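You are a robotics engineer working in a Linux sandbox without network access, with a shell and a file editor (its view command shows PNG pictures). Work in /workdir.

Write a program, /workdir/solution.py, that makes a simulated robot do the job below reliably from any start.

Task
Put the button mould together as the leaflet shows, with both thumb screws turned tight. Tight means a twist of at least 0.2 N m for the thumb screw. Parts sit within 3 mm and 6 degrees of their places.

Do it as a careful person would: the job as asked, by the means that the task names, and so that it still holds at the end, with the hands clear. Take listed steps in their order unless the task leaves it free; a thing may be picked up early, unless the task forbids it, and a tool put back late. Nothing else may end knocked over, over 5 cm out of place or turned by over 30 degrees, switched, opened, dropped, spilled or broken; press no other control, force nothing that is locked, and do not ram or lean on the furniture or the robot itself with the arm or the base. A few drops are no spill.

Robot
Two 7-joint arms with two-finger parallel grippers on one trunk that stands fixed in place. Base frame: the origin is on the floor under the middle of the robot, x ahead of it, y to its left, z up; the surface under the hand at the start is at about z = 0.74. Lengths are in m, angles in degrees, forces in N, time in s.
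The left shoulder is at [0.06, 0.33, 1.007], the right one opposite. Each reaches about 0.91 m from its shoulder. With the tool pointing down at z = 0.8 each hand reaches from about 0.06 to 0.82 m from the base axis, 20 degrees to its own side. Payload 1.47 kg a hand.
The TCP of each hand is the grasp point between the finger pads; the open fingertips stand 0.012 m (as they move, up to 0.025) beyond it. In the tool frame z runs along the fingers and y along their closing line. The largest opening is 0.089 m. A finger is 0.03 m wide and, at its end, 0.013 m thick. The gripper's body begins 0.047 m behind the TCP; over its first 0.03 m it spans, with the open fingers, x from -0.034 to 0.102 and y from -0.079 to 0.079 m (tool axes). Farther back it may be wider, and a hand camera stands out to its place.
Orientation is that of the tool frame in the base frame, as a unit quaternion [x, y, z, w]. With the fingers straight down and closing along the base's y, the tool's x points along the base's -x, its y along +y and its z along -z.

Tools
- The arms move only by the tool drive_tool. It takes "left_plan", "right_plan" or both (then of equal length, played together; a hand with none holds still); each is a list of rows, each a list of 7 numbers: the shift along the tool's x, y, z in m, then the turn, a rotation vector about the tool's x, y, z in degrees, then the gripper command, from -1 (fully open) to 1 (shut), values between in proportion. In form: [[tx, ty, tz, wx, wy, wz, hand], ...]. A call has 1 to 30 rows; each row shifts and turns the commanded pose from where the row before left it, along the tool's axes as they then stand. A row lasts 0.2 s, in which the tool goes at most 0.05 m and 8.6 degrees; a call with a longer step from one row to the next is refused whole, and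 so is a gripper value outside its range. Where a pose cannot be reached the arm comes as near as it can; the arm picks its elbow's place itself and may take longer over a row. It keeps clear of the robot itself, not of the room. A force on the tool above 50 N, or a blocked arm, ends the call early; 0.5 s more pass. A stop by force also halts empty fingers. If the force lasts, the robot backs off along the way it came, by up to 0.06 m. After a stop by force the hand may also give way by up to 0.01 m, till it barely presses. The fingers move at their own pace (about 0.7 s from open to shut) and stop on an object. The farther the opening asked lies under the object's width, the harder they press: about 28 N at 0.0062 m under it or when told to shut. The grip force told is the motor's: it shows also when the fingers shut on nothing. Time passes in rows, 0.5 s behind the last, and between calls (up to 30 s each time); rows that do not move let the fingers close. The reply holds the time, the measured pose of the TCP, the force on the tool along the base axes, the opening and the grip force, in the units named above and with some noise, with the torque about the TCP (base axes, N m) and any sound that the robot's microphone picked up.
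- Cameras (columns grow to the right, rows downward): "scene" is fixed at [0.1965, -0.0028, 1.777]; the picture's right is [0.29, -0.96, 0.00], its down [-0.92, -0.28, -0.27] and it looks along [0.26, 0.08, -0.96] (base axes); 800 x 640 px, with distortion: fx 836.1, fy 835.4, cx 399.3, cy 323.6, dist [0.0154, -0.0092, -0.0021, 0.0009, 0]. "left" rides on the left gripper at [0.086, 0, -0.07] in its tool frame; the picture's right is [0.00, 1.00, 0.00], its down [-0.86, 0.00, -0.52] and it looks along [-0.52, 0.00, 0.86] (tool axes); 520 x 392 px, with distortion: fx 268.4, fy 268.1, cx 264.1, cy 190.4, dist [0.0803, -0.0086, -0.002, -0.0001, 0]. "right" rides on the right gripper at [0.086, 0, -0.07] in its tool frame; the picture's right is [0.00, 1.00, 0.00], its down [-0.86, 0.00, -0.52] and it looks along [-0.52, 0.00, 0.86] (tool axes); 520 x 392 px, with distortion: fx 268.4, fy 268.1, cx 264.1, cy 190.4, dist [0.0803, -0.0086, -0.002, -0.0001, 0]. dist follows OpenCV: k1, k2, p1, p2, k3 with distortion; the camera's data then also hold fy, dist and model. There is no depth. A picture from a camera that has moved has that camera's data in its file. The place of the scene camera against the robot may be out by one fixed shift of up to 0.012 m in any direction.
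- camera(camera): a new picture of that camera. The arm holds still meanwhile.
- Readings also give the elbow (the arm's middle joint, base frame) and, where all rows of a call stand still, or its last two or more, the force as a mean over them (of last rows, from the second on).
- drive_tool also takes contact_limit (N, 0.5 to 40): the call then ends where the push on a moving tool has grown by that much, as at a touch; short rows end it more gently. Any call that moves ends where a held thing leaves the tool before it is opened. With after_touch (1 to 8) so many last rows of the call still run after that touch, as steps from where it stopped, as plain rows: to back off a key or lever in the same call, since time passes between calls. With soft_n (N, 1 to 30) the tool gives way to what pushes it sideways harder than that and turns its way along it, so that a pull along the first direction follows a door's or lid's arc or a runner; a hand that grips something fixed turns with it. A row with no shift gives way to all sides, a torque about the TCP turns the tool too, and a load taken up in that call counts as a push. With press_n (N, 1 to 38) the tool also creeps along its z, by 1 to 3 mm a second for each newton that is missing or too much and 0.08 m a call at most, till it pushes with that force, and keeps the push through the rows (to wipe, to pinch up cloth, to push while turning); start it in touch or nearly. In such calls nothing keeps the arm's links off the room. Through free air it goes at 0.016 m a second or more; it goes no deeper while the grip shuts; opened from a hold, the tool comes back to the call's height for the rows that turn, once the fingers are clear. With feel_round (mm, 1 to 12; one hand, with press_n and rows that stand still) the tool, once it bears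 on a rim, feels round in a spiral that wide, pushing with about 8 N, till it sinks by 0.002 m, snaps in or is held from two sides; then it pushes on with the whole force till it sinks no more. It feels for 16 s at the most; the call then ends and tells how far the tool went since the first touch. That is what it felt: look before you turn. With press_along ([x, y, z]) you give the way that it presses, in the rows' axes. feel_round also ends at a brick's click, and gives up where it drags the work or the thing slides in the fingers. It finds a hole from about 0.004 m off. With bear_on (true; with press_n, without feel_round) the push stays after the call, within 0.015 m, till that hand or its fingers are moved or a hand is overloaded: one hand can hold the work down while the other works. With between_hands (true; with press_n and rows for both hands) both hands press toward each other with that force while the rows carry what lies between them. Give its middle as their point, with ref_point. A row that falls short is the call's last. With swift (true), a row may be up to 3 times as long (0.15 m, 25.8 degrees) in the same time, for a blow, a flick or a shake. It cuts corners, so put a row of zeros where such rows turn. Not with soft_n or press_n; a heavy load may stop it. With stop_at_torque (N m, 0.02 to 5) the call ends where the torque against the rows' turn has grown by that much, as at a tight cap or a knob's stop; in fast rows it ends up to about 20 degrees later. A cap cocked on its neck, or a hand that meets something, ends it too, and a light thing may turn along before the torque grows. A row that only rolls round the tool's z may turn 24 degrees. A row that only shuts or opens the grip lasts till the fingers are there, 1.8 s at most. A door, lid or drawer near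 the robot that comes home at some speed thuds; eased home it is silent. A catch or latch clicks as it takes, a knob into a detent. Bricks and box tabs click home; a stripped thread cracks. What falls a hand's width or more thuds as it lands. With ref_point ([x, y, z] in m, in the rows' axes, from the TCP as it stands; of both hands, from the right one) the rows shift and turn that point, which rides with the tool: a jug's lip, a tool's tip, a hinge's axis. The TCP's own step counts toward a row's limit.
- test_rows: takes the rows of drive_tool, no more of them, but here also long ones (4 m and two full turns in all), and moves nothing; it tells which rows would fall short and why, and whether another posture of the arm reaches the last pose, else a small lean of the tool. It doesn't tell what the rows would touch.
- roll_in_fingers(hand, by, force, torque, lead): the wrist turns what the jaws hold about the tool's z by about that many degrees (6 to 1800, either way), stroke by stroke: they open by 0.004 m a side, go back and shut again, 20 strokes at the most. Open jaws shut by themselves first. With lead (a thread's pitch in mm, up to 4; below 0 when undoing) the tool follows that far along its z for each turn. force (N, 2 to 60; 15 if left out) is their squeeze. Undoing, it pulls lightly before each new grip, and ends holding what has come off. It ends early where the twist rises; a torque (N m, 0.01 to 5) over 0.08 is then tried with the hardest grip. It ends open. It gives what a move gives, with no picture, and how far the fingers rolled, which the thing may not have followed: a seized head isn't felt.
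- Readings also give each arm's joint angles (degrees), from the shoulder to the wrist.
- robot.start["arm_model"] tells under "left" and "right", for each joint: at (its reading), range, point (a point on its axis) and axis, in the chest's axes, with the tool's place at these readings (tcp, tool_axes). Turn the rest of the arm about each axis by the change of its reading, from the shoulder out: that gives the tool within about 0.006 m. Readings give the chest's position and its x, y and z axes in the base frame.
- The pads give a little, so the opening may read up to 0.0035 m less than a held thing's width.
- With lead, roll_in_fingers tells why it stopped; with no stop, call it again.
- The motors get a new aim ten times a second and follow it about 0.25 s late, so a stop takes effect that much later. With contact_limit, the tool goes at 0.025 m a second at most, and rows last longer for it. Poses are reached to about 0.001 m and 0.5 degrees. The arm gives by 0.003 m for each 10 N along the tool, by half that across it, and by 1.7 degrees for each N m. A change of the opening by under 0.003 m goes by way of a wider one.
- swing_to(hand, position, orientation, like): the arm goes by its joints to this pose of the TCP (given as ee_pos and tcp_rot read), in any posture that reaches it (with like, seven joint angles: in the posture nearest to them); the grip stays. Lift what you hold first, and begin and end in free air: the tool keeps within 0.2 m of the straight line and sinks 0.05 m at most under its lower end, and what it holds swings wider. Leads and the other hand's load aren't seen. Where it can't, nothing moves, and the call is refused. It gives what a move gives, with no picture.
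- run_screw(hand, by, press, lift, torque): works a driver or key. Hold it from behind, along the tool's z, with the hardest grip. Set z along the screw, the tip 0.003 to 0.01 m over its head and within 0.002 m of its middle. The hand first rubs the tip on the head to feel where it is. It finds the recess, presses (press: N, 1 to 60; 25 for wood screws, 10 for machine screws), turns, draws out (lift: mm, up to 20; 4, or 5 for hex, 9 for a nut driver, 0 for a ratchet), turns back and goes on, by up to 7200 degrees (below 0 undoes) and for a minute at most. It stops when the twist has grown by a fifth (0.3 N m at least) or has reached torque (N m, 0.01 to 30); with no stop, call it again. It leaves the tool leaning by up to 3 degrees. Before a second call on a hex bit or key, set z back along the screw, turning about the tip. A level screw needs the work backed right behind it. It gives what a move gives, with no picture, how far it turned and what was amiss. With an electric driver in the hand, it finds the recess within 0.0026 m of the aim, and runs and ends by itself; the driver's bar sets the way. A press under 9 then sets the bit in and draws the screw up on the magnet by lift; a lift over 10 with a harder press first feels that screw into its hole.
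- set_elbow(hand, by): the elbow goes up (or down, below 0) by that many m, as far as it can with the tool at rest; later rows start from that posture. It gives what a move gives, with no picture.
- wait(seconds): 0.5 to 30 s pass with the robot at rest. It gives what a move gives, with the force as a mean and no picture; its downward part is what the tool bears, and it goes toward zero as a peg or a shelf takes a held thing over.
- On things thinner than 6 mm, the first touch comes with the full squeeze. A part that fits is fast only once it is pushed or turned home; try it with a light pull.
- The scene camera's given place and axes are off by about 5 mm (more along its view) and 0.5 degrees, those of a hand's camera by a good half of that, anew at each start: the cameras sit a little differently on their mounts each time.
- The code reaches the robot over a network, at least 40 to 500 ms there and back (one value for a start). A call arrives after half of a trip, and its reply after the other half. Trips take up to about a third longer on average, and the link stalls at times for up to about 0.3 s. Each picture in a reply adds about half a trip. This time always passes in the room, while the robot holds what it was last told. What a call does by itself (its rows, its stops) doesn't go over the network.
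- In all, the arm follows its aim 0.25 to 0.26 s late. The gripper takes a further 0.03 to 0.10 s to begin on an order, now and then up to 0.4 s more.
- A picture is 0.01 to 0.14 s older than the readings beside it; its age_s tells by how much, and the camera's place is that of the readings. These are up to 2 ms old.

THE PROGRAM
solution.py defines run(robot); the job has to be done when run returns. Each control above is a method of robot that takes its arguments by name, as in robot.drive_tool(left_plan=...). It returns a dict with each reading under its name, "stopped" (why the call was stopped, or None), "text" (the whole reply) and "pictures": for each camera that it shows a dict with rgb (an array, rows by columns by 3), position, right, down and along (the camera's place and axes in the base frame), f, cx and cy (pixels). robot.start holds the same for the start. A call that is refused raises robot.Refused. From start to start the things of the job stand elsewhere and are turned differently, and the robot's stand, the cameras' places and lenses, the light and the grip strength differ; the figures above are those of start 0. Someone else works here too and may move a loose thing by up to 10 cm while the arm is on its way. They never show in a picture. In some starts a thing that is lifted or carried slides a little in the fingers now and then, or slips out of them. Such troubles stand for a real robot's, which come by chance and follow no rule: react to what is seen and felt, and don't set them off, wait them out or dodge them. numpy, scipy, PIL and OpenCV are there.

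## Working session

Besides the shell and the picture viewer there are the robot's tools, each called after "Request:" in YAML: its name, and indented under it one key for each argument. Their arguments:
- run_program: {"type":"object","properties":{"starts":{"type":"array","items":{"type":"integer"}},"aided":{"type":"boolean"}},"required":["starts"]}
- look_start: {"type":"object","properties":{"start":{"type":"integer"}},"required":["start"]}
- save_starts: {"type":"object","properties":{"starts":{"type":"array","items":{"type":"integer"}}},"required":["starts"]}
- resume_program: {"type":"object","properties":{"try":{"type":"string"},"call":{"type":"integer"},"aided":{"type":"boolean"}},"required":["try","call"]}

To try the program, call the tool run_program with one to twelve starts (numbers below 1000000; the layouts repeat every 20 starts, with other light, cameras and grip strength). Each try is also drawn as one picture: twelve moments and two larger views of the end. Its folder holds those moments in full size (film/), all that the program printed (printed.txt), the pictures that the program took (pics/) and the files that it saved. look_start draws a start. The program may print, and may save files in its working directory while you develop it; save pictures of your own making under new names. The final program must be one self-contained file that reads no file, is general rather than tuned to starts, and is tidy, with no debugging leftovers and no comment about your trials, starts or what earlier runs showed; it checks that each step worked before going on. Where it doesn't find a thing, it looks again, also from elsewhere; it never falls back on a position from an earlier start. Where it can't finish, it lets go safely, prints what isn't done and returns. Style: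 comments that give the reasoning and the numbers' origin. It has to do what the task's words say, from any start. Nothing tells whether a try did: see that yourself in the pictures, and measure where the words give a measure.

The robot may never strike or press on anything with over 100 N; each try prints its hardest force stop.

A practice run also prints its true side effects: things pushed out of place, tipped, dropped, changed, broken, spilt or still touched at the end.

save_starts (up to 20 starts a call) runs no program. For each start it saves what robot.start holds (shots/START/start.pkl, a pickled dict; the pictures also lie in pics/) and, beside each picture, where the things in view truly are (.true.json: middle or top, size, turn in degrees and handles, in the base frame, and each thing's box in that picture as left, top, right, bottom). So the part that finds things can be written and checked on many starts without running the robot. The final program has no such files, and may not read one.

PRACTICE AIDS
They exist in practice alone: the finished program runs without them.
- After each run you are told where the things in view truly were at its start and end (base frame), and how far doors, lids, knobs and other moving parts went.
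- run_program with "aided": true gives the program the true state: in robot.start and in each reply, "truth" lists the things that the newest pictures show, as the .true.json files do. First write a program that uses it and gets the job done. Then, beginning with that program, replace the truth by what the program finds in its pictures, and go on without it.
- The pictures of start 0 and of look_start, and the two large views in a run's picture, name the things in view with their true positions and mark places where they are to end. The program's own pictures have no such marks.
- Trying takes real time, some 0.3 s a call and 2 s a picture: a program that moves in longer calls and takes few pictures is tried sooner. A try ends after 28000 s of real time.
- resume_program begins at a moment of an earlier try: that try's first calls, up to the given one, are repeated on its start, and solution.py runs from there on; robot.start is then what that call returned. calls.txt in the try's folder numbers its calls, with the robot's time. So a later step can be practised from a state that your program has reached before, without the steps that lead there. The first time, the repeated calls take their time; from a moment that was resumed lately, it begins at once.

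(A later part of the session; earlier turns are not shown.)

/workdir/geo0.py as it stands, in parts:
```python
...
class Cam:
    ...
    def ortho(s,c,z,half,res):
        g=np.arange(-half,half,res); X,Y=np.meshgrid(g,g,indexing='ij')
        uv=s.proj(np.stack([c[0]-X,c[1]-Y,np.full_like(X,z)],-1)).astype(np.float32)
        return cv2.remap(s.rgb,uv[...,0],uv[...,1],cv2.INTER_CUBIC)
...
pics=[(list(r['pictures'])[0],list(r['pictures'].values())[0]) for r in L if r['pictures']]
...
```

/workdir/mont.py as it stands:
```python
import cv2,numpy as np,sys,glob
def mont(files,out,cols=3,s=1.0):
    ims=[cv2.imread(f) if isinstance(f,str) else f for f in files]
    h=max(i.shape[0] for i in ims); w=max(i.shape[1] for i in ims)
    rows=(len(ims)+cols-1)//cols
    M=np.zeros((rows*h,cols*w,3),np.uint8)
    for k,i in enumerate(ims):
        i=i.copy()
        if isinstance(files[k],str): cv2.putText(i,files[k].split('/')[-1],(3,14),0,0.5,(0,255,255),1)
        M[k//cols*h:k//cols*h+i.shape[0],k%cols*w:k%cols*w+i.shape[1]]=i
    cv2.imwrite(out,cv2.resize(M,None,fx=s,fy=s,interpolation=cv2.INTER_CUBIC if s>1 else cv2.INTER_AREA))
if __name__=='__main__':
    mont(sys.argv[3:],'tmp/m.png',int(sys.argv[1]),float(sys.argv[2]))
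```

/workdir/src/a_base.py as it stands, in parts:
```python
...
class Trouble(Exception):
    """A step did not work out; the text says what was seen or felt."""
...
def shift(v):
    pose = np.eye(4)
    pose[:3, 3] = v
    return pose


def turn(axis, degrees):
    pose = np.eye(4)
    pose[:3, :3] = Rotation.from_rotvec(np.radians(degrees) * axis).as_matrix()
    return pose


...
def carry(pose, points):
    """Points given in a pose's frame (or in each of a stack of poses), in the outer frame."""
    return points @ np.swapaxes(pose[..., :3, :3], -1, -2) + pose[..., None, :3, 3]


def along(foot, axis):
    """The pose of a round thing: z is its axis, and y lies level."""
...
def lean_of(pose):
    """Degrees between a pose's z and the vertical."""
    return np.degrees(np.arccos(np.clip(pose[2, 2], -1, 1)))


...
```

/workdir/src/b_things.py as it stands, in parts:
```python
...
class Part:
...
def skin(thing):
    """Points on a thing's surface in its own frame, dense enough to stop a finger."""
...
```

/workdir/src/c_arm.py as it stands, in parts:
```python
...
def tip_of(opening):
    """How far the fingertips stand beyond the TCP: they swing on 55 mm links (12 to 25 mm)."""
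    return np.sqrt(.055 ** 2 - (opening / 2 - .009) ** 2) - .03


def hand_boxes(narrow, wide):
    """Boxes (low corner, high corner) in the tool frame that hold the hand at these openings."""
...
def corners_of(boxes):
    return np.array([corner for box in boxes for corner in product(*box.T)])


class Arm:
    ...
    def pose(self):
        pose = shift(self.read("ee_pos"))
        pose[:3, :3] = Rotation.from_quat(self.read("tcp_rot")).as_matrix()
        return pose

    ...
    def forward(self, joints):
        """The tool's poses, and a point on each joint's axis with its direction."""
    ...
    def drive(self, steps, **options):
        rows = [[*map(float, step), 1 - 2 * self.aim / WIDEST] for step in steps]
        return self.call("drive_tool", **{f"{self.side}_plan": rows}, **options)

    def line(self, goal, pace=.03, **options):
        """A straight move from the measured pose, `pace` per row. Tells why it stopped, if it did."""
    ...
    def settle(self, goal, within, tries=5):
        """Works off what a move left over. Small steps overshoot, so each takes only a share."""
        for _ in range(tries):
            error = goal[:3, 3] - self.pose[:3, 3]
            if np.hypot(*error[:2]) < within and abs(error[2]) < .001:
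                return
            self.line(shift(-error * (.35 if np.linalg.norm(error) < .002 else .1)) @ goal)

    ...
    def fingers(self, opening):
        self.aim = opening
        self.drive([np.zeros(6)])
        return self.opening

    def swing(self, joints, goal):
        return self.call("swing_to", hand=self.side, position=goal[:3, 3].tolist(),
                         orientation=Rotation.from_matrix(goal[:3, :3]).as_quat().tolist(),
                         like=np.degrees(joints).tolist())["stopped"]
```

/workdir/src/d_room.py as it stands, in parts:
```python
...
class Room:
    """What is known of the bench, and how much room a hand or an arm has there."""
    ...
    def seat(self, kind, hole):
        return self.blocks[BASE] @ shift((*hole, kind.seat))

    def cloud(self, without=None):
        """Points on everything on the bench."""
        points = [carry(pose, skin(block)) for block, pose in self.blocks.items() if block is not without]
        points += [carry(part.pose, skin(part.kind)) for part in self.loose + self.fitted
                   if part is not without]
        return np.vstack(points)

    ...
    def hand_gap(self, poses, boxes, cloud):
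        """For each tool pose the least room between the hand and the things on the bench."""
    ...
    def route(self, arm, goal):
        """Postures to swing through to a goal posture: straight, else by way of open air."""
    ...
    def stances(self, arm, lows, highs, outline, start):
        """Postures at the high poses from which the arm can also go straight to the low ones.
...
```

```bash
cd /workdir; cat src/c_arm.py src/d_room.py
```

```text
# ---------------------------------------------------------------- the arms

WIDEST = 0.089                  # the largest opening
PAD = 0.015                     # half a finger's width


def tip_of(opening):
    """How far the fingertips stand beyond the TCP: they swing on 55 mm links (12 to 25 mm)."""
    return np.sqrt(.055 ** 2 - (opening / 2 - .009) ** 2) - .03


def hand_boxes(narrow, wide):
    """Boxes (low corner, high corner) in the tool frame that hold the hand at these openings."""
    tip, inner, outer = max(tip_of(narrow), tip_of(wide)), narrow / 2, wide / 2
    boxes = [((-.034, -.05, -.15), (.034, .05, -.047)),             # body
             ((.034, -.016, -.115), (.115, .016, -.06))]            # camera and its stalk
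    for thick, start, end in ((.007, .012, 0), (.013, .052, .012), (.035, .11, .052)):
        boxes.append(((-PAD, inner, tip - start), (PAD, outer + thick, tip - end)))
        boxes.append(((-PAD, -outer - thick, tip - start), (PAD, -inner, tip - end)))
    return np.array(boxes)


def corners_of(boxes):
    return np.array([corner for box in boxes for corner in product(*box.T)])


class Arm:
    """One arm: its model, its latest readings and its simple moves."""

    # Joint 3 is held at each of these while the rest is solved; that spans the elbow's freedom.
    ELBOW_TURNS = np.radians([-90, -60, -40, -25, -12, 0, 12, 25, 40, 60, 90])

    def __init__(self, robot, readings, side):
        self.robot, self.readings, self.side = robot, readings, side
        self.outward = 1 if side == "left" else -1          # the arms mirror each other
        model = robot.start["arm_model"][side]
        chest = shift(robot.start["chest position"])
        chest[:3, :3] = np.transpose(robot.start["chest axes"])
        self.zero = np.radians(model["at"])
        self.limits = np.radians(model["range"])
        self.points = carry(chest, np.array(model["point"]))
        self.axes = unit(np.array(model["axis"]) @ chest[:3, :3].T)
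        tool = shift(model["tcp"])
        tool[:3, :3] = Rotation.from_matrix(np.transpose(model["tool_axes"])).as_matrix()
        self.tool = chest @ tool
        self.mount = np.zeros(6)        # where the camera truly sits against its given place
        self.aim = WIDEST               # the opening asked for
        self.load = np.zeros((0, 3))    # the outline of what it holds, in the tool frame

    # -- readings

    def read(self, name):
        return np.array(self.readings[f"{self.side}_{name}"], float)

    @property
    def pose(self):
        pose = shift(self.read("ee_pos"))
        pose[:3, :3] = Rotation.from_quat(self.read("tcp_rot")).as_matrix()
        return pose

    @property
    def joints(self):
        return np.radians(self.read("joint angles"))

    @property
    def opening(self):
        return float(self.read("opening"))

    # -- model; each takes a stack of postures

    def forward(self, joints):
        """The tool's poses, and a point on each joint's axis with its direction."""
        spin, slide = np.tile(np.eye(3), (len(joints), 1, 1)), np.zeros((len(joints), 3))
        points, axes = [], []
        for point, axis, angle in zip(self.points, self.axes, (joints - self.zero).T):
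            points.append(spin @ point + slide)
            axes.append(spin @ axis)
            spin = spin @ Rotation.from_rotvec(angle[:, None] * axis).as_matrix()
            slide = points[-1] - spin @ point
        moved = np.tile(np.eye(4), (len(joints), 1, 1))
        moved[:, :3, :3], moved[:, :3, 3] = spin, slide
        return moved @ self.tool, np.stack(points, 1), np.stack(axes, 1)

    def follow(self, joints, goals, rounds, free=np.ones(7)):
        """Least joint steps toward the goals, as drive_tool takes them; and which got there."""
        for _ in range(rounds):
            poses, points, axes = self.forward(joints)
            twist = Rotation.from_matrix(goals[:, :3, :3] @ np.swapaxes(poses[:, :3, :3], 1, 2))
            error = np.hstack([goals[:, :3, 3] - poses[:, :3, 3], twist.as_rotvec()])
            effect = np.dstack([np.cross(axes, poses[:, None, :3, 3] - points), axes]) * free[:, None]
            square = np.swapaxes(effect, 1, 2) @ effect + 1e-5 * np.eye(6)
            step = (effect @ np.linalg.solve(square, error[..., None]))[..., 0]
            joints = joints + step / np.maximum(1, abs(step).max(1, keepdims=True) / .4)
        return joints, abs(error).max(1) < 5e-4

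    def postures(self, goals):
        """For each goal one posture per elbow turn, as one stack; and which reach their goal."""
        goals = np.repeat(goals, len(self.ELBOW_TURNS), 0)
        wrist = goals[:, :3, 3] - .25 * goals[:, :3, 2] - self.points[0]
        joints = np.tile(np.radians([0., 0, 0, 120, 0, 60, 0]), (len(goals), 1))
        joints[:, 2] = np.resize(self.ELBOW_TURNS, len(goals))
        joints[:, 0] = -self.outward * np.arctan2(wrist[:, 1], wrist[:, 0]) - joints[:, 2]
        poses, _, axes = self.forward(joints)
        joints[:, 6] = np.arctan2((np.cross(poses[:, :3, 1], goals[:, :3, 1]) * axes[:, 6]).sum(1),
                                  (poses[:, :3, 1] * goals[:, :3, 1]).sum(1))
        joints, reached = self.follow(joints, goals, 14, np.array([1., 1, 0, 1, 1, 1, 1]))
        return (joints + np.pi) % (2 * np.pi) - np.pi, reached

    def within_limits(self, joints):
        """Off the joints' stops, and short of a stretched elbow (23 degrees), where it jerks."""
        spare = np.radians([6, 6, 6, 3, 6, 6, 8])
        inside = (joints > self.limits[:, 0] + spare) & (joints < self.limits[:, 1] - spare)
        return inside.all(1) & (joints[:, 3] > np.radians(45))

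    def balls(self, joints):
        """Balls that cover the arm from the elbow to the gripper's body: centres and radii.

        Their places were fitted to the arm's outline in pictures. The elbow's housing and the
        forearm's bow both stand out to the arm's own side.
        """
        poses, points, axes = self.forward(joints)
        elbow, wrist = points[:, 3], points[:, 5]
        hinge, bow = self.outward * axes[:, 3], self.outward * axes[:, 5]
        back = axes[:, 4] * np.sign(((elbow - wrist) * axes[:, 4]).sum(1, keepdims=True))
        balls = [(elbow, .05), (elbow + .07 * hinge, .05), (wrist + .3 * back + .045 * hinge, .052),
                 (wrist + .24 * back, .05), (wrist + .18 * back, .048),
                 (wrist + .13 * back + .03 * bow, .04), (wrist + .07 * back + .065 * bow, .036),
                 (wrist + .06 * bow, .046), (wrist, .046), (wrist - .04 * bow, .046)]
        balls += [(poses[:, :3, 3] - k * poses[:, :3, 2], .046) for k in (.28, .24, .2, .16)]
        return np.stack([centre for centre, _ in balls], 1), np.array([r for _, r in balls])

    # -- moves

    def call(self, control, **arguments):
        reply = getattr(self.robot, control)(**arguments)
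        self.readings.update({name: value for name, value in reply.items()
                              if name.startswith(("left_", "right_"))})
        return reply

    def drive(self, steps, **options):
        rows = [[*map(float, step), 1 - 2 * self.aim / WIDEST] for step in steps]
        return self.call("drive_tool", **{f"{self.side}_plan": rows}, **options)

    def line(self, goal, pace=.03, **options):
        """A straight move from the measured pose, `pace` per row. Tells why it stopped, if it did."""
        start = self.pose
        way = goal[:3, 3] - start[:3, 3]
        twist = Rotation.from_matrix(start[:3, :3].T @ goal[:3, :3]).as_rotvec(degrees=True)
        if np.linalg.norm(twist) < .25:     # the readings' last digit is 0.11 degrees
            twist = 0 * twist
        count = int(min(30, max(np.linalg.norm(way) / pace, np.linalg.norm(twist) / 8) + 1))
        spins = start[:3, :3] @ Rotation.from_rotvec(
            np.outer(np.arange(count) / count, twist), degrees=True).as_matrix()
        return self.drive([[*(way @ spin / count), *(twist / count)] for spin in spins],
                          **options)["stopped"]

    def settle(self, goal, within, tries=5):
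        """Works off what a move left over. Small steps overshoot, so each takes only a share."""
        for _ in range(tries):
            error = goal[:3, 3] - self.pose[:3, 3]
            if np.hypot(*error[:2]) < within and abs(error[2]) < .001:
                return
            self.line(shift(-error * (.35 if np.linalg.norm(error) < .002 else .1)) @ goal)

    def rise(self, height, pace=.03, **options):
        return self.line(shift(height * Z) @ self.pose, pace, **options)

    def fingers(self, opening):
        self.aim = opening
        self.drive([np.zeros(6)])
        return self.opening

    def swing(self, joints, goal):
        return self.call("swing_to", hand=self.side, position=goal[:3, 3].tolist(),
                         orientation=Rotation.from_matrix(goal[:3, :3]).as_quat().tolist(),
                         like=np.degrees(joints).tolist())["stopped"]


# ---------------------------------------------------------------- keeping clear

class Room:
    """What is known of the bench, and how much room a hand or an arm has there."""

    def __init__(self, arms):
        self.arms = arms
        self.blocks = {}                # the pose of each flat thing
        self.loose, self.fitted = [], []
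        self.leaflet = None             # the middle of its lower edge, x pointing behind it
        self.front = .2                 # the bench's near edge
        # Until the wall on the left is seen: the left arm's shoulder surely has room to turn.
        self.wall = .45

    def seat(self, kind, hole):
        return self.blocks[BASE] @ shift((*hole, kind.seat))

    def cloud(self, without=None):
        """Points on everything on the bench."""
        points = [carry(pose, skin(block)) for block, pose in self.blocks.items() if block is not without]
        points += [carry(part.pose, skin(part.kind)) for part in self.loose + self.fitted
                   if part is not without]
        return np.vstack(points)

    def gap_to_walls(self, points):
        """The distance of points from the wall and from the leaflet with all that is behind it."""
        gap = self.wall - points[..., 1]
        if self.leaflet is None:
            return gap
        x, y, z = np.moveaxis((points - self.leaflet[:3, 3]) @ self.leaflet[:3, :3], -1, 0)
        lean = np.radians(LEAFLET_LEAN)
        faces = [z * np.sin(lean) - x * np.cos(lean), abs(y) - LEAFLET_HALF, z - LEAFLET_HEIGHT]
        return np.minimum(gap, np.maximum.reduce(faces))

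    def arm_gap(self, arm, joints, outline):
        """For each posture the least room of the arm, and of `outline` in its tool frame."""
        centres, radii = arm.balls(joints)
        hand = carry(arm.forward(joints)[0], outline)
        points = np.concatenate([centres, hand], 1)
        radii = np.concatenate([radii, np.zeros(len(outline))])
        gap = self.gap_to_walls(points)
        # The trunk's mast stands just behind the robot's middle.
        gap = np.minimum(gap, np.hypot(points[..., 0] + .05, points[..., 1]) - .1)
        for other in self.arms:
            # Each arm stands on a column that widens at the shoulder.
            x, y, z = np.moveaxis(points - other.points[0], -1, 0)
            column = np.maximum(np.hypot(x, y) - np.where(z > -.1, .1, .07), z - .06)
            first = 7 if other is arm else 0            # its own elbow belongs there
            gap[:, first:] = np.minimum(gap, column)[:, first:]
            if other is not arm:
                theirs, sizes = other.balls(other.joints[None])
                theirs = np.vstack([theirs[0], carry(other.pose, -.05 * Z[None])])
                spans = np.linalg.norm(points[:, :, None] - theirs, axis=-1) - np.append(sizes, .12)
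                gap = np.minimum(gap, spans.min(2) - .02)
        gap[:, :centres.shape[1]] = np.minimum(gap[:, :centres.shape[1]], centres[..., 2] - SAFE + .02)
        return (gap - radii).min(1)

    def hand_gap(self, poses, boxes, cloud):
        """For each tool pose the least room between the hand and the things on the bench."""
        near = cloud[np.linalg.norm(cloud - poses[:, :3, 3].mean(0), axis=1) < .2]
        middles, halves = boxes.mean(1), np.diff(boxes, axis=1)[:, 0] / 2
        gaps = np.full(len(poses), .05)
        for k, pose in enumerate(poses):
            if len(near):
                beyond = abs(carry(inverse(pose), near)[:, None] - middles) - halves
                gaps[k] = min(.05, np.linalg.norm(np.maximum(beyond, 0), axis=2).min())
        # The bench itself is known to a fraction of a mm, so it gets 3 mm of credit.
        return np.minimum(gaps, carry(poses, corners_of(boxes))[..., 2].min(1) - BENCH + .003)

    def path_is_free(self, arm, postures):
        """Whether swings through these postures keep clear, or as clear as their ends are."""
        outline = np.vstack([corners_of(hand_boxes(arm.opening, arm.opening)), arm.load])
        path = np.vstack([np.linspace(a, b, int(abs(b - a).max() / .07) + 2)
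                          for a, b in zip(postures, postures[1:])])
        gaps = self.arm_gap(arm, path, outline)
        lowest = carry(arm.forward(path)[0], outline)[..., 2].min(1)
        return (gaps.min() > min(.012, gaps[0], gaps[-1]) - .002
                and lowest.min() > min(SAFE, lowest[0], lowest[-1]) - .008)

    def route(self, arm, goal):
        """Postures to swing through to a goal posture: straight, else by way of open air."""
        start = arm.joints
        if self.path_is_free(arm, [start, goal]):
            return [goal]
        ends = arm.forward(np.array([start, goal]))[0][:, :3, 3]
        high = max(BENCH + .25, ends[:, 2].max())
        spots = [(*ends.mean(0)[:2], high), (.45, .12 * arm.outward, high),
                 (.4, .2 * arm.outward, high + .08), (.5, 0, high + .08)]
        vias, reached = arm.postures(np.array([shift(spot) @ turn(Z, 180) @ DOWN for spot in spots]))
        vias = vias[reached & arm.within_limits(vias)]
        routes = []
        for via in vias:        # the wrist is turned on the way there, on the way on, or in between
            first, last = np.append(via[:6], start[6]), np.append(via[:6], goal[6])
            routes += [[(first + last) / 2], [first], [last], [first, last]]
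        routes.sort(key=lambda route: len(route) * .5
                    + abs(np.diff([start, *route, goal], axis=0)).max(1).sum())
        return next(([*route, goal] for route in routes
                     if self.path_is_free(arm, [start, *route, goal])), None)

    def stances(self, arm, lows, highs, outline, start):
        """Postures at the high poses from which the arm can also go straight to the low ones.

        Gives (cost, index of the pose, posture), best first. The cost counts the joints' way
        from `start`, a low elbow, a twisted wrist and want of room.
        """
        joints, good = arm.postures(highs)
        which = np.repeat(np.arange(len(highs)), len(arm.ELBOW_TURNS))
        good &= arm.within_limits(joints)
        joints, which = joints[good], which[good]
        if not len(joints):
            return []
        lower, good = joints, np.ones(len(joints), bool)
        gap = self.arm_gap(arm, joints, outline)
        for share in (.5, 1):
            lower, reached = arm.follow(lower, (highs + share * (lows - highs))[which], 5)
            good &= reached & arm.within_limits(lower)
            gap = np.minimum(gap, self.arm_gap(arm, lower, outline))
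        good &= (gap > .008) & (abs(lower - joints).max(1) < 1)
        _, points, axes = arm.forward(lower)
        cost = (abs(joints - start) @ (.15, .1, .15, .1, .1, .1, .12) + 3 * axes[:, 3, 2] ** 2
                + .3 * abs(lower[:, 4]) + .15 * abs(lower[:, 2]) + 60 * np.maximum(.03 - gap, 0)
                + 2 * np.maximum(np.radians(65) - lower[:, 3], 0))
        return [(cost[k], which[k], joints[k]) for k in np.argsort(cost) if good[k]]
```

```bash
cd /workdir; cat geo0.py geo1.py; cat solution.py
```

```text
import numpy as np, cv2, pickle
from scipy.spatial.transform import Rotation as Rot
from scipy.optimize import least_squares
from scipy.ndimage import map_coordinates, gaussian_filter
class Cam:
    def __init__(s,p,corr=np.zeros(6)):
        s.p=p; s.rgb=p['rgb']
        R=np.array([p['right'],p['down'],p['along']]).T
        u,_,v=np.linalg.svd(R); R=u@v
        s.pos=np.array(p['position'])+R@corr[:3]; s.R=R@Rot.from_rotvec(corr[3:]).as_matrix()
    def proj(s,P):
        q=(np.asarray(P)-s.pos)@s.R; x=q[...,0]/q[...,2]; y=q[...,1]/q[...,2]
        k1,k2,p1,p2,k3=s.p['dist']; r2=x*x+y*y; d=1+r2*(k1+r2*(k2+r2*k3))
        return np.stack([s.p['f']*(x*d+2*p1*x*y+p2*(r2+2*x*x))+s.p['cx'],s.p['fy']*(y*d+p1*(r2+2*y*y)+2*p2*x*y)+s.p['cy']],-1)
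    def ortho(s,c,z,half,res):
        g=np.arange(-half,half,res); X,Y=np.meshgrid(g,g,indexing='ij')
        uv=s.proj(np.stack([c[0]-X,c[1]-Y,np.full_like(X,z)],-1)).astype(np.float32)
        return cv2.remap(s.rgb,uv[...,0],uv[...,1],cv2.INTER_CUBIC)
L=pickle.load(open('runs/003_start0/log.pkl','rb'))
pics=[(list(r['pictures'])[0],list(r['pictures'].values())[0]) for r in L if r['pictures']]
if __name__=='__main__':
    from mont import mont
    ims=[Cam(p).ortho([0.45,0],0.784,0.11,0.0004)[...,::-1] for _,p in pics[:5]]
    ims.append(Cam(pics[5][1]).ortho([0.432,-0.311],0.762,0.11,0.0004)[...,::-1])
    mont(ims,'tmp/m.png',3)
from geo0 import *
def edges(cam,P,N,reach,sign=1):
    """P,N: model points and outward normals (3D)"""
    uv=cam.proj(P); T=np.cross([0,0,1.],N); t=cam.proj(P+1e-4*T)-uv; n=np.stack([t[:,1],-t[:,0]],1); n/=np.linalg.norm(n,axis=1)[:,None]
    n*=np.sign(((cam.proj(P+1e-4*N)-uv)*n).sum(1))[:,None]
    s=np.arange(-reach,reach+.01,.25)
    q=uv[:,None]+s[None,:,None]*n[:,None]
    g=cam.rgb.astype(float).mean(2)
    v=map_coordinates(g,[q[...,1],q[...,0]],order=3,mode='nearest')
    from scipy.ndimage import gaussian_filter1d
    d=gaussian_filter1d(v,2,axis=1,order=1)*sign
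    k=d[:,1:-1].argmax(1)+1; i=np.arange(len(k))
    a,b,c=d[i,k-1],d[i,k],d[i,k+1]
    off=s[k]+.25*np.clip(.5*(a-c)/(a-2*b+c-1e-9),-1,1)
    ok=(b>1)&(uv[:,0]>6)&(uv[:,0]<514)&(uv[:,1]>6)&(uv[:,1]<386)
    return uv+off[:,None]*n,n,ok
def model(g,pose):
    cu,cv,cr,pu,pv,pr,su,sr,nv,nr=g
    H=[(a*cu,b*cv,cr) for a in(-1,1) for b in(-1,1)]+[(a*pu,b*pv,pr) for a in(-1,1) for b in(-1,1)]+[(su,0,sr),(-su,0,sr),(0,nv,nr)]
    a=np.linspace(0,2*np.pi,32,endpoint=False); P=[];N=[]
    for u,v,r in H:
        n=np.stack([np.cos(a),np.sin(a),0*a],1); P.append(np.array([v,u,0])+r*n); N.append(n)
    R=Rot.from_euler('z',pose[3])
    return R.apply(np.vstack(P))+pose[:3],R.apply(np.vstack(N))
if __name__=='__main__':
    x=np.array([.031,.024,.012,.066,.04,.006,.066,.004,-.044,.005, 0.4405,-0.0095,.775,0, 0,0,0,0,0,0])
    V=[p for _,p in pics[:5]]
    for reach in [10,6,4,3,2,2]:
        E=[edges(Cam(p,x[14:]),*model(x[:10],x[10:14]),reach) for p in V]
        def res(x):
            P,_=model(x[:10],x[10:14])
            return np.concatenate([(((Cam(p,x[14:]).proj(P)-e)*n).sum(1))[ok] for p,(e,n,ok) in zip(V,E)])
        s=least_squares(res,x,loss='cauchy',f_scale=reach/8,x_scale=1e-3); x=s.x
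        print(reach,np.median(abs(s.fun)),np.round(x*1000,2))
    print('sd',np.round(np.sqrt(np.diag(np.linalg.inv(s.jac.T@s.jac)))*0.2*1000,3))
    for p,(e,n,ok) in zip(V,E):
        def r1(d):
            P,_=model(x[:10],x[10:14]+d); return (((Cam(p,x[14:]).proj(P)-e)*n).sum(1))[ok]
        s=least_squares(r1,np.zeros(4),loss='cauchy',f_scale=.25,x_scale=1e-3); print(np.round(s.x*1000,2),np.median(abs(s.fun)))
    corr=x[14:]; np.save('tmp/corr.npy',corr)
    p=pics[5][1]; cam=Cam(p,corr)
    y=np.concatenate([x[:10],[0.432,-0.311,.762,np.radians(-28)]]); y[[2,5,7,9]]+=[.002,.0005,.0005,.0005]
    for reach in [8,6,4,3,2,2]:
        e,n,ok=edges(cam,*model(y[:10],y[10:]),reach)
        def r2(z):
            g=x[:10].copy(); g[[2,5,7,9]]=z[:4]; return ((cam.proj(model(g,z[4:])[0])-e)*n).sum(1)[ok]
        s=least_squares(r2,np.r_[y[[2,5,7,9]],y[10:]],loss='cauchy',f_scale=reach/8,x_scale=1e-3); y[[2,5,7,9]]=s.x[:4]; y[10:]=s.x[4:]
    print('plate',np.round(s.x*1000,2),np.median(abs(s.fun)))
import numpy as np, pickle, time
from scipy.spatial.transform import Rotation as Rot
np.set_printoptions(suppress=True,precision=2,linewidth=200)
LOG=[]
def pose(r,h): return np.array(r[h+'_ee_pos']), Rot.from_quat(r[h+'_tcp_rot'])
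def down(yaw=0,pitch=0): return Rot.from_euler('z',yaw,degrees=True)*Rot.from_quat([0,1,0,0])*Rot.from_euler('y',pitch,degrees=True)
def rows(p0,R0,p1,R1,g,step=0.04,turn=8):
    rv=(R0.inv()*R1).as_rotvec()
    n=int(max(1,np.ceil(np.linalg.norm(p1-p0)/step),np.ceil(np.degrees(np.linalg.norm(rv))/turn)))
    out=[]
    for i in range(n):
        R=R0*Rot.from_rotvec(rv*i/n)
        out.append([*R.inv().apply((p1-p0)/n).tolist(),*np.degrees(rv/n).tolist(),g])
    return out
def run(robot):
    r=robot.start
    cmd={h:pose(r,h) for h in('left','right')}; G={'left':-1,'right':-1}
    def show(h,tag,p):
        R=cmd[h][1]
        print(tag,'t',r['time'],'aim',p*1000,'err',(pose(r,h)[0]-p)*1000,'vs cmd',(pose(r,h)[0]-cmd[h][0])*1000,(pose(r,h)[1]*R.inv()).as_rotvec(degrees=True),r[h+'_force'],r[h+'_opening'],r[h+'_gripper_force'],r['stopped'] or '')
    def go(h,p,R=None,g=None,step=0.04,hold=0,aim=None,tag='go',**k):
        nonlocal r
        p=np.array(p,float); R=cmd[h][1] if R is None else R
        if g is not None: G[h]=g
        r=robot.drive_tool(**{h+'_plan':rows(*cmd[h],p,R,G[h],step)+[[0,0,0,0,0,0,G[h]]]*hold},**k); cmd[h]=(p,R)
        show(h,tag,p if aim is None else aim); LOG.append(dict(r))
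    def servo(h,p,n=4,gain=1):
        p=np.array(p)
        for i in range(n):
            e=p-pose(r,h)[0]
            if np.linalg.norm(e)<.0004: break
            go(h,cmd[h][0]+e*gain,aim=p,tag='   servo')
    def grip(h,g): go(h,cmd[h][0],g=g,tag='grip')
    def cam(h):
        c=robot.camera(camera=h); LOG.append(dict(c))
    W=np.array([0.50,0.13,0.93])
    go('right',[0.50,0.03,0.93],down(-10))
    go('right',[0.50,0.0,0.95],down(30)); 
    go('right',[0.475,0.02,0.965],down(30,-30))
    go('left',[0.45,0.3,0.95],down(-90))
    go('left',[0.565,0.304,0.88],down(-180),g=0)
    for p,g in [([0.565,0.304,0.803],0),([0.433,0.192,0.818],.3),([0.573,0.195,0.772],.1)]:
        p=np.array(p); up=np.r_[p[:2],0.91]
        go('left',up,down(-180 if p[2]!=.818 else -270),g=g); go('left',p+[0,0,.04],step=.02); servo('left',p+[0,0,.04]); cam('left')
        go('left',cmd['left'][0]-[0,0,.04],step=.005,aim=p); servo('left',p)
        c0=cmd['left']
        grip('left',1); cam('left')
        go('left',up,step=.02); go('left',[0.555,0.08,0.975 if p[2]>.8 else .96],down(-150),hold=2); cam('left'); cam('right')
        go('left',up,c0[1]); go('left',p+[0,0,.02],step=.02); servo('left',p+[0,0,.02])
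        go('left',cmd['left'][0]-[0,0,.02],step=.005,aim=p,contact_limit=8)
        cmd['left']=(np.r_[cmd['left'][0][:2],pose(r,'left')[0][2]],cmd['left'][1])
        grip('left',g); go('left',up)
    pickle.dump(LOG,open('log.pkl','wb'))
```

```bash
cd /workdir; ls start0/pics runs/003_start0/pics runs/005_start0/pics shots/0 shots/0/pics; python3 mont.py 2 1 shots/0/pics/*left.png shots/0/pics/*right.png shots/3/pics/*left.png shots/3/pics/*right.png
```

```text
runs/003_start0/pics:
000_left.json
000_left.png
000_right.json
000_right.png
000_scene.json
000_scene.png
003_right.json
003_right.png
007_right.json
007_right.png
010_right.json
010_right.png
014_right.json
014_right.png
018_right.json
018_right.png
022_right.json
022_right.png
026_right.json
026_right.png
029_left.json
029_left.png
033_left.json
033_left.png
036_left.json
036_left.png
038_scene.json
038_scene.png

runs/005_start0/pics:
000_left.json
000_left.png
000_right.json
000_right.png
000_scene.json
000_scene.png
015_left.json
015_left.png
023_left.json
023_left.png
027_left.json
027_left.png
028_right.json
028_right.png
048_left.json
048_left.png
056_left.json
056_left.png
060_left.json
060_left.png
061_right.json
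061_right.png
080_left.json
080_left.png
088_left.json
088_left.png
092_left.json
092_left.png
093_right.json
093_right.png

shots/0:
pics
start.pkl

shots/0/pics:
000_left.json
000_left.png
000_left.true.json
000_right.json
000_right.png
000_right.true.json
000_scene.json
000_scene.png
000_scene.true.json

start0/pics:
000_left.json
000_left.png
000_right.json
000_right.png
000_scene.json
000_scene.png
```

View /workdir/start0/pics/000_scene.png

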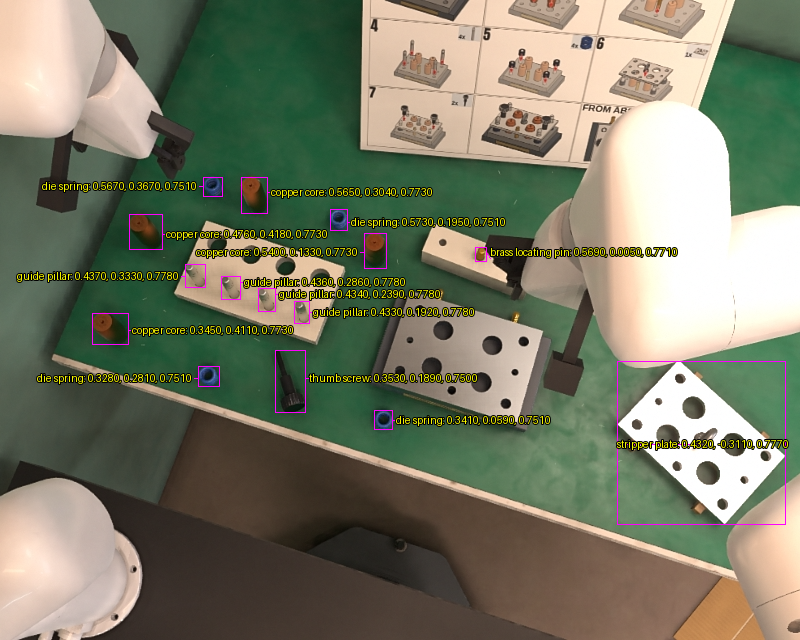

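View /workdir/tmp/m.png

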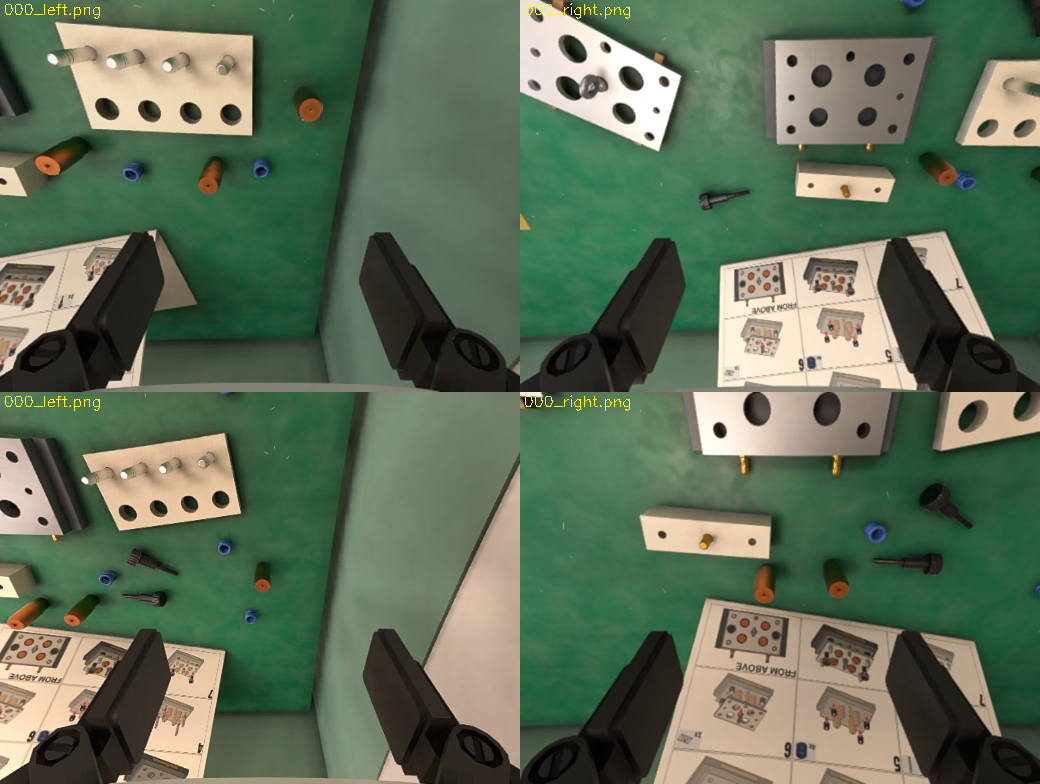

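```bash
cd /workdir; cat > src/e_plan.py <<'EOF'


# ---------------------------------------------------------------- choosing a grip

DEEP = .010                     # a standing part's axis crosses the pads this far from their tips
EVERY_WAY = np.arange(0, 360, 15)


@dataclass(eq=False)
class Reach:
    """One end of a carry: where the thing is, the tool's pose there and above, and the posture."""
    arm: Arm
    hold: np.ndarray            # the tool's pose in the thing's frame
    thing: np.ndarray
    high: np.ndarray
    joints: np.ndarray
    opening: float              # as wide as the neighbours allow
    cost: float

    @property
    def low(self):
        return self.thing @ self.hold


def standing_holds(kind):
    """Ways to hold an upright part, each with a penalty. The tool leans only to gain reach."""
    asides = (0, .006, -.006) if kind is PIN else (0,)      # the pin's seat is close to two cores
    for tilt, aside in product((0, 15, -15, 30, -30), asides):
        angle = np.radians(tilt)
        height = kind.tips + DEEP * np.cos(angle) + PAD * abs(np.sin(angle))
        yield (abs(tilt) / 10 + 20 * abs(aside), shift(height * Z) @ turn(Y, tilt) @ DOWN
               @ shift((aside, 0, DEEP - tip_of(kind.width))))


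def lying_holds(part, tilts):
    """Ways to hold a lying part with the tool at these angles to its axis, each with a penalty.

    The fingers' lowest corner stays 2 mm over the bench. The part's axis then cuts a chord from
    the pads; the chord's middle is put at the pinch, and a short chord holds badly.
    """
    kind = part.kind
    pad = np.array([(x, 0, tip_of(kind.width) - z)
                    for x, z in product(np.linspace(-PAD, PAD, 61), np.linspace(0, .03, 61))])
    for tilt, flip in product(tilts, (0, 180)):
        hold = shift(kind.pinch * Z) @ turn(Y, -tilt) @ DOWN @ turn(Z, flip)
        points = carry(hold, pad)
        lowest = points[carry(part.pose, points)[:, 2].argmin(), 0]
        depth = min(kind.width / 2 - .002, .011)
        chord = pad[abs(points[:, 0] - lowest + depth) < .0004]
        length = np.linalg.norm(np.ptp(chord, axis=0))
        yield (abs(tilt - 42) / 15 + 150 * max(0, .015 - length), hold @ shift(-chord.mean(0)))


def best_reach(room, arm, thing, poses, hold, cloud, start, margins, lift):
    """The best of these poses of a thing at which to take or leave it with this hold.

    The hand comes straight down by at least `lift`, its fingers a margin wider than the thing on
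    either side. It needs 1.5 mm of room, and less than 6 mm counts against a pose.
    """
    width = EYE_WIDTH if thing is PLATE else thing.width
    lows = poses @ hold
    shoulder = np.linalg.norm(lows[:, :3, 3] - .3 * lows[:, :3, 2] - arm.points[0], axis=1)
    poses, lows = poses[shoulder < .8], lows[shoulder < .8]
    if not len(poses):
        return None
    penalties, openings = np.full(len(lows), np.inf), np.zeros(len(lows))
    for rank, margin in enumerate(margins):
        todo = penalties > .4 * rank
        if todo.any():
            boxes = hand_boxes(width, width + 2 * margin)
            gaps = np.min([room.hand_gap(shift(up * Z) @ lows[todo], boxes, cloud)
                           for up in (0, .03)], axis=0)
            penalty = np.where(gaps > .0015, .4 * rank + 500 * np.maximum(.006 - gaps, 0), np.inf)
            openings[todo] = np.where(penalty < penalties[todo], width + 2 * margin, openings[todo])
            penalties[todo] = np.minimum(penalty, penalties[todo])
    free = np.flatnonzero(penalties < np.inf)
    if not len(free):
        return None
    rise = max(lift, SAFE - poses[0, 2, 3] + (PLATE_THICKNESS if thing is PLATE else 0))
    highs = shift(rise * Z) @ lows[free]
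    outline = corners_of(hand_boxes(width, width + 2 * margins[0]))
    found = [Reach(arm, hold, poses[free[k]], highs[k], joints, openings[free[k]],
                   cost + penalties[free[k]])
             for cost, k, joints in room.stances(arm, lows[free], highs, outline, start)]
    return min(found, key=lambda reach: reach.cost, default=None)


def spun(pose, angles=EVERY_WAY):
    """A pose turned about its own axis: a round part looks the same in each of these."""
    return np.array([pose @ turn(Z, angle) for angle in angles])


def plan_carry(room, thing, sources, targets, holds, cloud, arms):
    """The hand and the hold that suit both ends of a carry best: a Reach for each, or None."""
    best, least = None, np.inf
    for (penalty, hold), arm in product(sorted(holds, key=lambda hold: hold[0]), arms):
        if penalty + .5 > least:
            break
        take = best_reach(room, arm, thing, sources, hold, cloud, arm.joints, (.011, .007, .004), .1)
        if take is None or penalty + take.cost > least:
            continue
        leave = best_reach(room, arm, thing, targets, hold, cloud, take.joints, (.004, .0025), .1)
        if leave is not None and penalty + take.cost + leave.cost < least:
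            best, least = (take, leave), penalty + take.cost + leave.cost
    return best
EOF
cat > dev_truth.py <<'EOF'
# helpers for development only
import json, glob, pickle, numpy as np
def truth_of(start):
    out=[]
    for f in sorted(glob.glob(f'shots/{start}/pics/*.true.json')):
        t=json.load(open(f))
        t=t if isinstance(t,list) else t.get('things',t)
        for o in t:
            if not any(o['name']==p['name'] and np.allclose(o['centre'],p['centre'],atol=2e-3) for p in out): out.append(o)
    return out
if __name__=='__main__':
    for o in truth_of(0): print(o)
EOF
python3 dev_truth.py; python3 - <<'EOF'
import pickle,numpy as np
s=pickle.load(open('/workdir/shots/0/start.pkl','rb'))
print(s.keys())
p=s['pictures']['scene']
for uv in [(362,150),(680,178),(52,358),(160,200)]:
    d=np.array(p['along'])+np.array(p['right'])*(uv[0]-p['cx'])/p['f']+np.array(p['down'])*(uv[1]-p['cy'])/p['f']
    print(np.array(p['position'])+d*(0.74-p['position'][2])/d[2])
EOF
```

```text
{'name': 'guide pillar', 'centre': [0.437, 0.333, 0.778], 'size': [0.012, 0.012, 0.076], 'yaw': 88.0, 'tilt': 0, 'foot_top_z': [0.74, 0.816], 'box': [216, 55, 236, 77]}
{'name': 'copper core', 'centre': [0.345, 0.411, 0.773], 'size': [0.027, 0.027, 0.067], 'yaw': 32.0, 'tilt': 0, 'foot_top_z': [0.74, 0.807]}
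{'name': 'die spring', 'centre': [0.567, 0.367, 0.751], 'size': [0.022, 0.021, 0.022], 'yaw': -17.0, 'tilt': 0, 'foot_top_z': [0.74, 0.762], 'box': [253, 159, 269, 178]}
{'name': 'guide pillar', 'centre': [0.436, 0.286, 0.778], 'size': [0.012, 0.012, 0.076], 'yaw': 88.0, 'tilt': 0, 'foot_top_z': [0.74, 0.816], 'box': [162, 52, 191, 75]}
{'name': 'copper core', 'centre': [0.476, 0.418, 0.773], 'size': [0.027, 0.027, 0.067], 'yaw': 136.0, 'tilt': 0, 'foot_top_z': [0.74, 0.807], 'box': [293, 86, 323, 122]}
{'name': 'die spring', 'centre': [0.341, 0.059, 0.751], 'size': [0.022, 0.021, 0.022], 'yaw': -76.0, 'tilt': 0, 'foot_top_z': [0.74, 0.762]}
{'name': 'guide pillar', 'centre': [0.434, 0.239, 0.778], 'size': [0.012, 0.012, 0.076], 'yaw': 88.0, 'tilt': 0, 'foot_top_z': [0.74, 0.816], 'box': [106, 48, 145, 71]}
{'name': 'copper core', 'centre': [0.565, 0.304, 0.773], 'size': [0.027, 0.027, 0.067], 'yaw': 81.0, 'tilt': 0, 'foot_top_z': [0.74, 0.807], 'box': [198, 156, 225, 194]}
{'name': 'die spring', 'centre': [0.573, 0.195, 0.751], 'size': [0.022, 0.021, 0.022], 'yaw': -153.0, 'tilt': 0, 'foot_top_z': [0.74, 0.762], 'box': [123, 162, 144, 181]}
{'name': 'guide pillar', 'centre': [0.433, 0.192, 0.778], 'size': [0.012, 0.012, 0.076], 'yaw': 88.0, 'tilt': 0, 'foot_top_z': [0.74, 0.816], 'box': [47, 44, 98, 68]}
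{'name': 'copper core', 'centre': [0.54, 0.133, 0.773], 'size': [0.027, 0.027, 0.067], 'yaw': 44.0, 'tilt': 0, 'foot_top_z': [0.74, 0.807], 'box': [35, 135, 91, 175]}
{'name': 'die spring', 'centre': [0.328, 0.281, 0.751], 'size': [0.022, 0.021, 0.022], 'yaw': 146.0, 'tilt': 0, 'foot_top_z': [0.74, 0.762]}
{'name': 'brass locating pin', 'centre': [0.569, 0.005, 0.771], 'size': [0.01, 0.01, 0.062], 'yaw': 85.0, 'tilt': 0, 'foot_top_z': [0.74, 0.802]}
{'name': 'stripper plate', 'centre': [0.432, -0.311, 0.777], 'size': [0.164, 0.112, 0.045], 'yaw': -118.0, 'tilt': 0, 'foot_top_z': [0.754, 0.799]}
{'name': 'thumb screw', 'centre': [0.353, 0.189, 0.75], 'size': [0.028, 0.028, 0.08], 'yaw': -53.0, 'tilt': 81, 'foot_top_z': [0.73, 0.77], 'box': [83, -20, 104, -2]}
{'name': 'thumb screw', 'centre': [0.605, -0.181, 0.75], 'size': [0.028, 0.028, 0.08], 'yaw': 10.0, 'tilt': 81, 'foot_top_z': [0.73, 0.77]}
dict_keys(['stopped', 'text', 'time', 'left_ee_pos', 'left_tcp_rot', 'left_force', 'left_ft_torque', 'left_opening', 'left_gripper_force', 'left_joint angles', 'left_elbow', 'right_ee_pos', 'right_tcp_rot', 'right_force', 'right_ft_torque', 'right_opening', 'right_gripper_force', 'right_joint angles', 'right_elbow', 'chest position', 'chest axes', 'pictures', 'arm_model'])
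[0.69123082 0.20283084 0.74      ]
[ 0.77804592 -0.22088017  0.74      ]
[0.29768159 0.4907729  0.74      ]
[0.5411301  0.43932639 0.74      ]
```

```bash
cd /workdir; cat > probe_work.py <<'EOF'


import pickle, time, traceback
np.set_printoptions(suppress=True, precision=2, linewidth=200)
LOG = []

class Spy:
    def __init__(s, robot): s.r = robot; s.start = robot.start; s.Refused = robot.Refused; s.n = 0
    def __getattr__(s, name):
        def call(**k):
            r = getattr(s.r, name)(**k); s.n += 1
            LOG.append(dict(name=name, args=k, reply=dict(r), n=s.n))
            if name != 'camera':
                h = k.get('hand') or ('left' if 'left_plan' in k else 'right')
                opts = {a: (np.round(b, 2).tolist() if isinstance(b, list) else b) for a, b in k.items() if not a.endswith('_plan') and a not in ('position', 'orientation', 'hand')}
                print(f"  #{s.n} {name} {h} t={r['time']}", np.array(r[h + '_ee_pos']) * 1000, 'F', r[h + '_force'], 'o', r[h + '_opening'], opts, '|', r['stopped'] or '')
                if 'press_n' in k or name == 'roll_in_fingers': print('     TEXT', r['text'][:700].replace('\n', ' / '))
            return r
        return call

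def run(robot):
    robot = Spy(robot)
    try: work(robot)
    except Exception: traceback.print_exc(file=__import__('sys').stdout)
    pickle.dump(LOG, open('log.pkl', 'wb'))

def work(robot):
    readings = dict(robot.start)
    arms = [Arm(robot, readings, s) for s in ('left', 'right')]
    left, right = arms
    room = Room(arms)
    room.wall = .49
    room.leaflet = shift((.735, -.009, BENCH)) @ turn(Z, 11.6)
    room.blocks = {BASE: shift((.4405, -.0086, .78)), PLATE: shift((.432, -.311, .762)) @ turn(Z, -28),
                   RACK: shift((.463, .2615, .758)) @ turn(Z, -1.7), STAND: shift((.569, .005, .78)) @ turn(Z, -5)}
    def up(kind, x, y): return Part(kind, shift((x, y, BENCH)))
    def lie(x, y, a):
        axis = np.array([np.cos(a) * np.sin(np.radians(81.3)), np.sin(a) * np.sin(np.radians(81.3)), np.cos(np.radians(81.3))])
        return Part(SCREW, along(np.array([x, y, .7495]) - .04 * axis, axis))
    room.loose = [up(CORE, .54, .133), up(CORE, .565, .304), up(CORE, .345, .411), up(CORE, .476, .418), up(PIN, .569, .005),
                  up(PILLAR, .433, .192), up(PILLAR, .434, .239), up(PILLAR, .436, .286), up(PILLAR, .437, .333),
                  up(SPRING, .341, .059), up(SPRING, .573, .195), up(SPRING, .328, .281), up(SPRING, .567, .367),
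                  lie(.353, .189, A1), lie(.605, -.181, A2)]
    PARK = {left: shift((.3, .3, 1.08)) @ turn(Z, 180) @ DOWN, right: shift((.33, -.42, 1.08)) @ turn(Z, 180) @ DOWN}
    def go(arm, goal, joints):
        t = time.time(); route = room.route(arm, joints)
        if route is None: raise Trouble('no route')
        for q in route[:-1]: arm.swing(q, arm.forward(q[None])[0][0])
        arm.swing(joints, goal)
        print('   posture error', np.degrees(arm.joints - joints), 'vias', len(route) - 1)
    def goto(arm, poses):
        poses = np.array(poses); found = room.stances(arm, poses, poses, corners_of(hand_boxes(arm.opening, arm.opening)), arm.joints)
        _, k, q = found[0]; go(arm, poses[k], q)
    def look(arm): robot.camera(camera=arm.side)
    def park(arm):
        if np.linalg.norm(arm.pose[:3, 3] - PARK[arm][:3, 3]) > .02: goto(arm, [PARK[arm]])
    def carry_one(thing, sources, targets, holds, cloud, hand):
        park(left if hand is right else right)
        t = time.time(); plan = plan_carry(room, thing, sources, targets, holds, cloud, [hand]); take, leave = plan; arm = take.arm
        print('PLAN', thing.name, arm.side, round(time.time() - t, 1), 'lean', 180 - lean_of(take.low), 180 - lean_of(leave.low), take.opening, leave.opening, take.cost, leave.cost)
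        arm.fingers(take.opening)
        go(arm, take.high, take.joints); look(arm)
        top = carry(take.thing, skin(thing))[:, 2].max()
        low = carry(take.low, corners_of(hand_boxes(take.opening, take.opening)))[:, 2].min()
        near = shift((top + .008 - low) * Z) @ take.low
        arm.line(near); arm.settle(near, .0005); look(arm)
        arm.line(take.low, .01, contact_limit=8); arm.settle(take.low, .0006, 3)
        arm.fingers(0); hold = inverse(take.thing) @ arm.pose
        print('  hold diff', (inverse(take.hold) @ hold)[:3, 3] * 1000)
        hold = take.hold @ shift((inverse(take.hold) @ hold)[:3, 3] * (1, 0, 1))
        arm.rise(.03, .008); arm.line(take.high); look(arm)
        arm.load = carry(inverse(hold), skin(thing)[::20])
        go(arm, leave.high, leave.joints)
        return arm, leave, hold
    def fit(part, hole, hand):
        kind = part.kind; seat = room.seat(kind, hole)
        if kind is SCREW: seat = room.blocks[BASE] @ shift((*hole, 0))
        holds = list(standing_holds(kind) if part.stands else lying_holds(part, (30, 42, 54, 66)))
        arm, leave, hold = carry_one(kind, spun(part.pose) if part.stands else part.pose[None], spun(seat), holds, room.cloud(part), hand)
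        mouth = {SPRING: .056, SCREW: .03}.get(kind, 0) + .78 - seat[2, 3]
        home = leave.thing @ hold
        above = shift((mouth + .005) * Z) @ home
        arm.line(above); arm.settle(above, .0003); look(arm)
        stop = arm.line(shift(-.001 * Z) @ home, .01, contact_limit=4)
        left_over = arm.pose[2, 3] - home[2, 3]
        print('  left over', left_over * 1000)
        down = (-Z @ arm.pose[:3, :3]).tolist()
        if left_over > .004:
            arm.drive([np.zeros(6)] * 3, press_n=10, feel_round=4, press_along=down)
            print('  left over', (arm.pose[2, 3] - home[2, 3]) * 1000)
        arm.drive([np.zeros(6)] * 4, press_n=8, press_along=down)
        print('  left over', (arm.pose[:3, 3] - home[:3, 3]) * 1000)
        look(arm)
        if arm.pose[2, 3] - home[2, 3] > .004: raise Trouble('not in')
        arm.fingers(leave.opening); arm.load = np.zeros((0, 3))
        arm.rise(.02, .007); arm.line(leave.high); look(arm)
        room.loose.remove(part); room.fitted.append(Part(kind, seat))
    P = list(room.loose)
    STEPS
EOF
python3 - <<'EOF'
import pickle,numpy as np
s=pickle.load(open('/workdir/shots/0/start.pkl','rb'))
def bp(p,uv,z):
    d=np.array(p['along'])+np.array(p['right'])*(uv[0]-p['cx'])/p['f']+np.array(p['down'])*(uv[1]-p['cy'])/p['f']
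    return np.array(p['position'])+d*(z-p['position'][2])/d[2]
import sys; sys.path.insert(0,'/workdir')
from geo0 import Cam,pics
import cv2
corr=np.load('/workdir/tmp/corr.npy')
ims=[]
ims.append(Cam(pics[6][1],corr).ortho([.605,-.181],.75,.06,.0002)[...,::-1])
ims.append(Cam(s['pictures']['scene']).ortho([.353,.189],.75,.06,.0002)[...,::-1])
cv2.imwrite('/workdir/tmp/m.png',np.hstack(ims))
EOF
```

```text
(no output)
```

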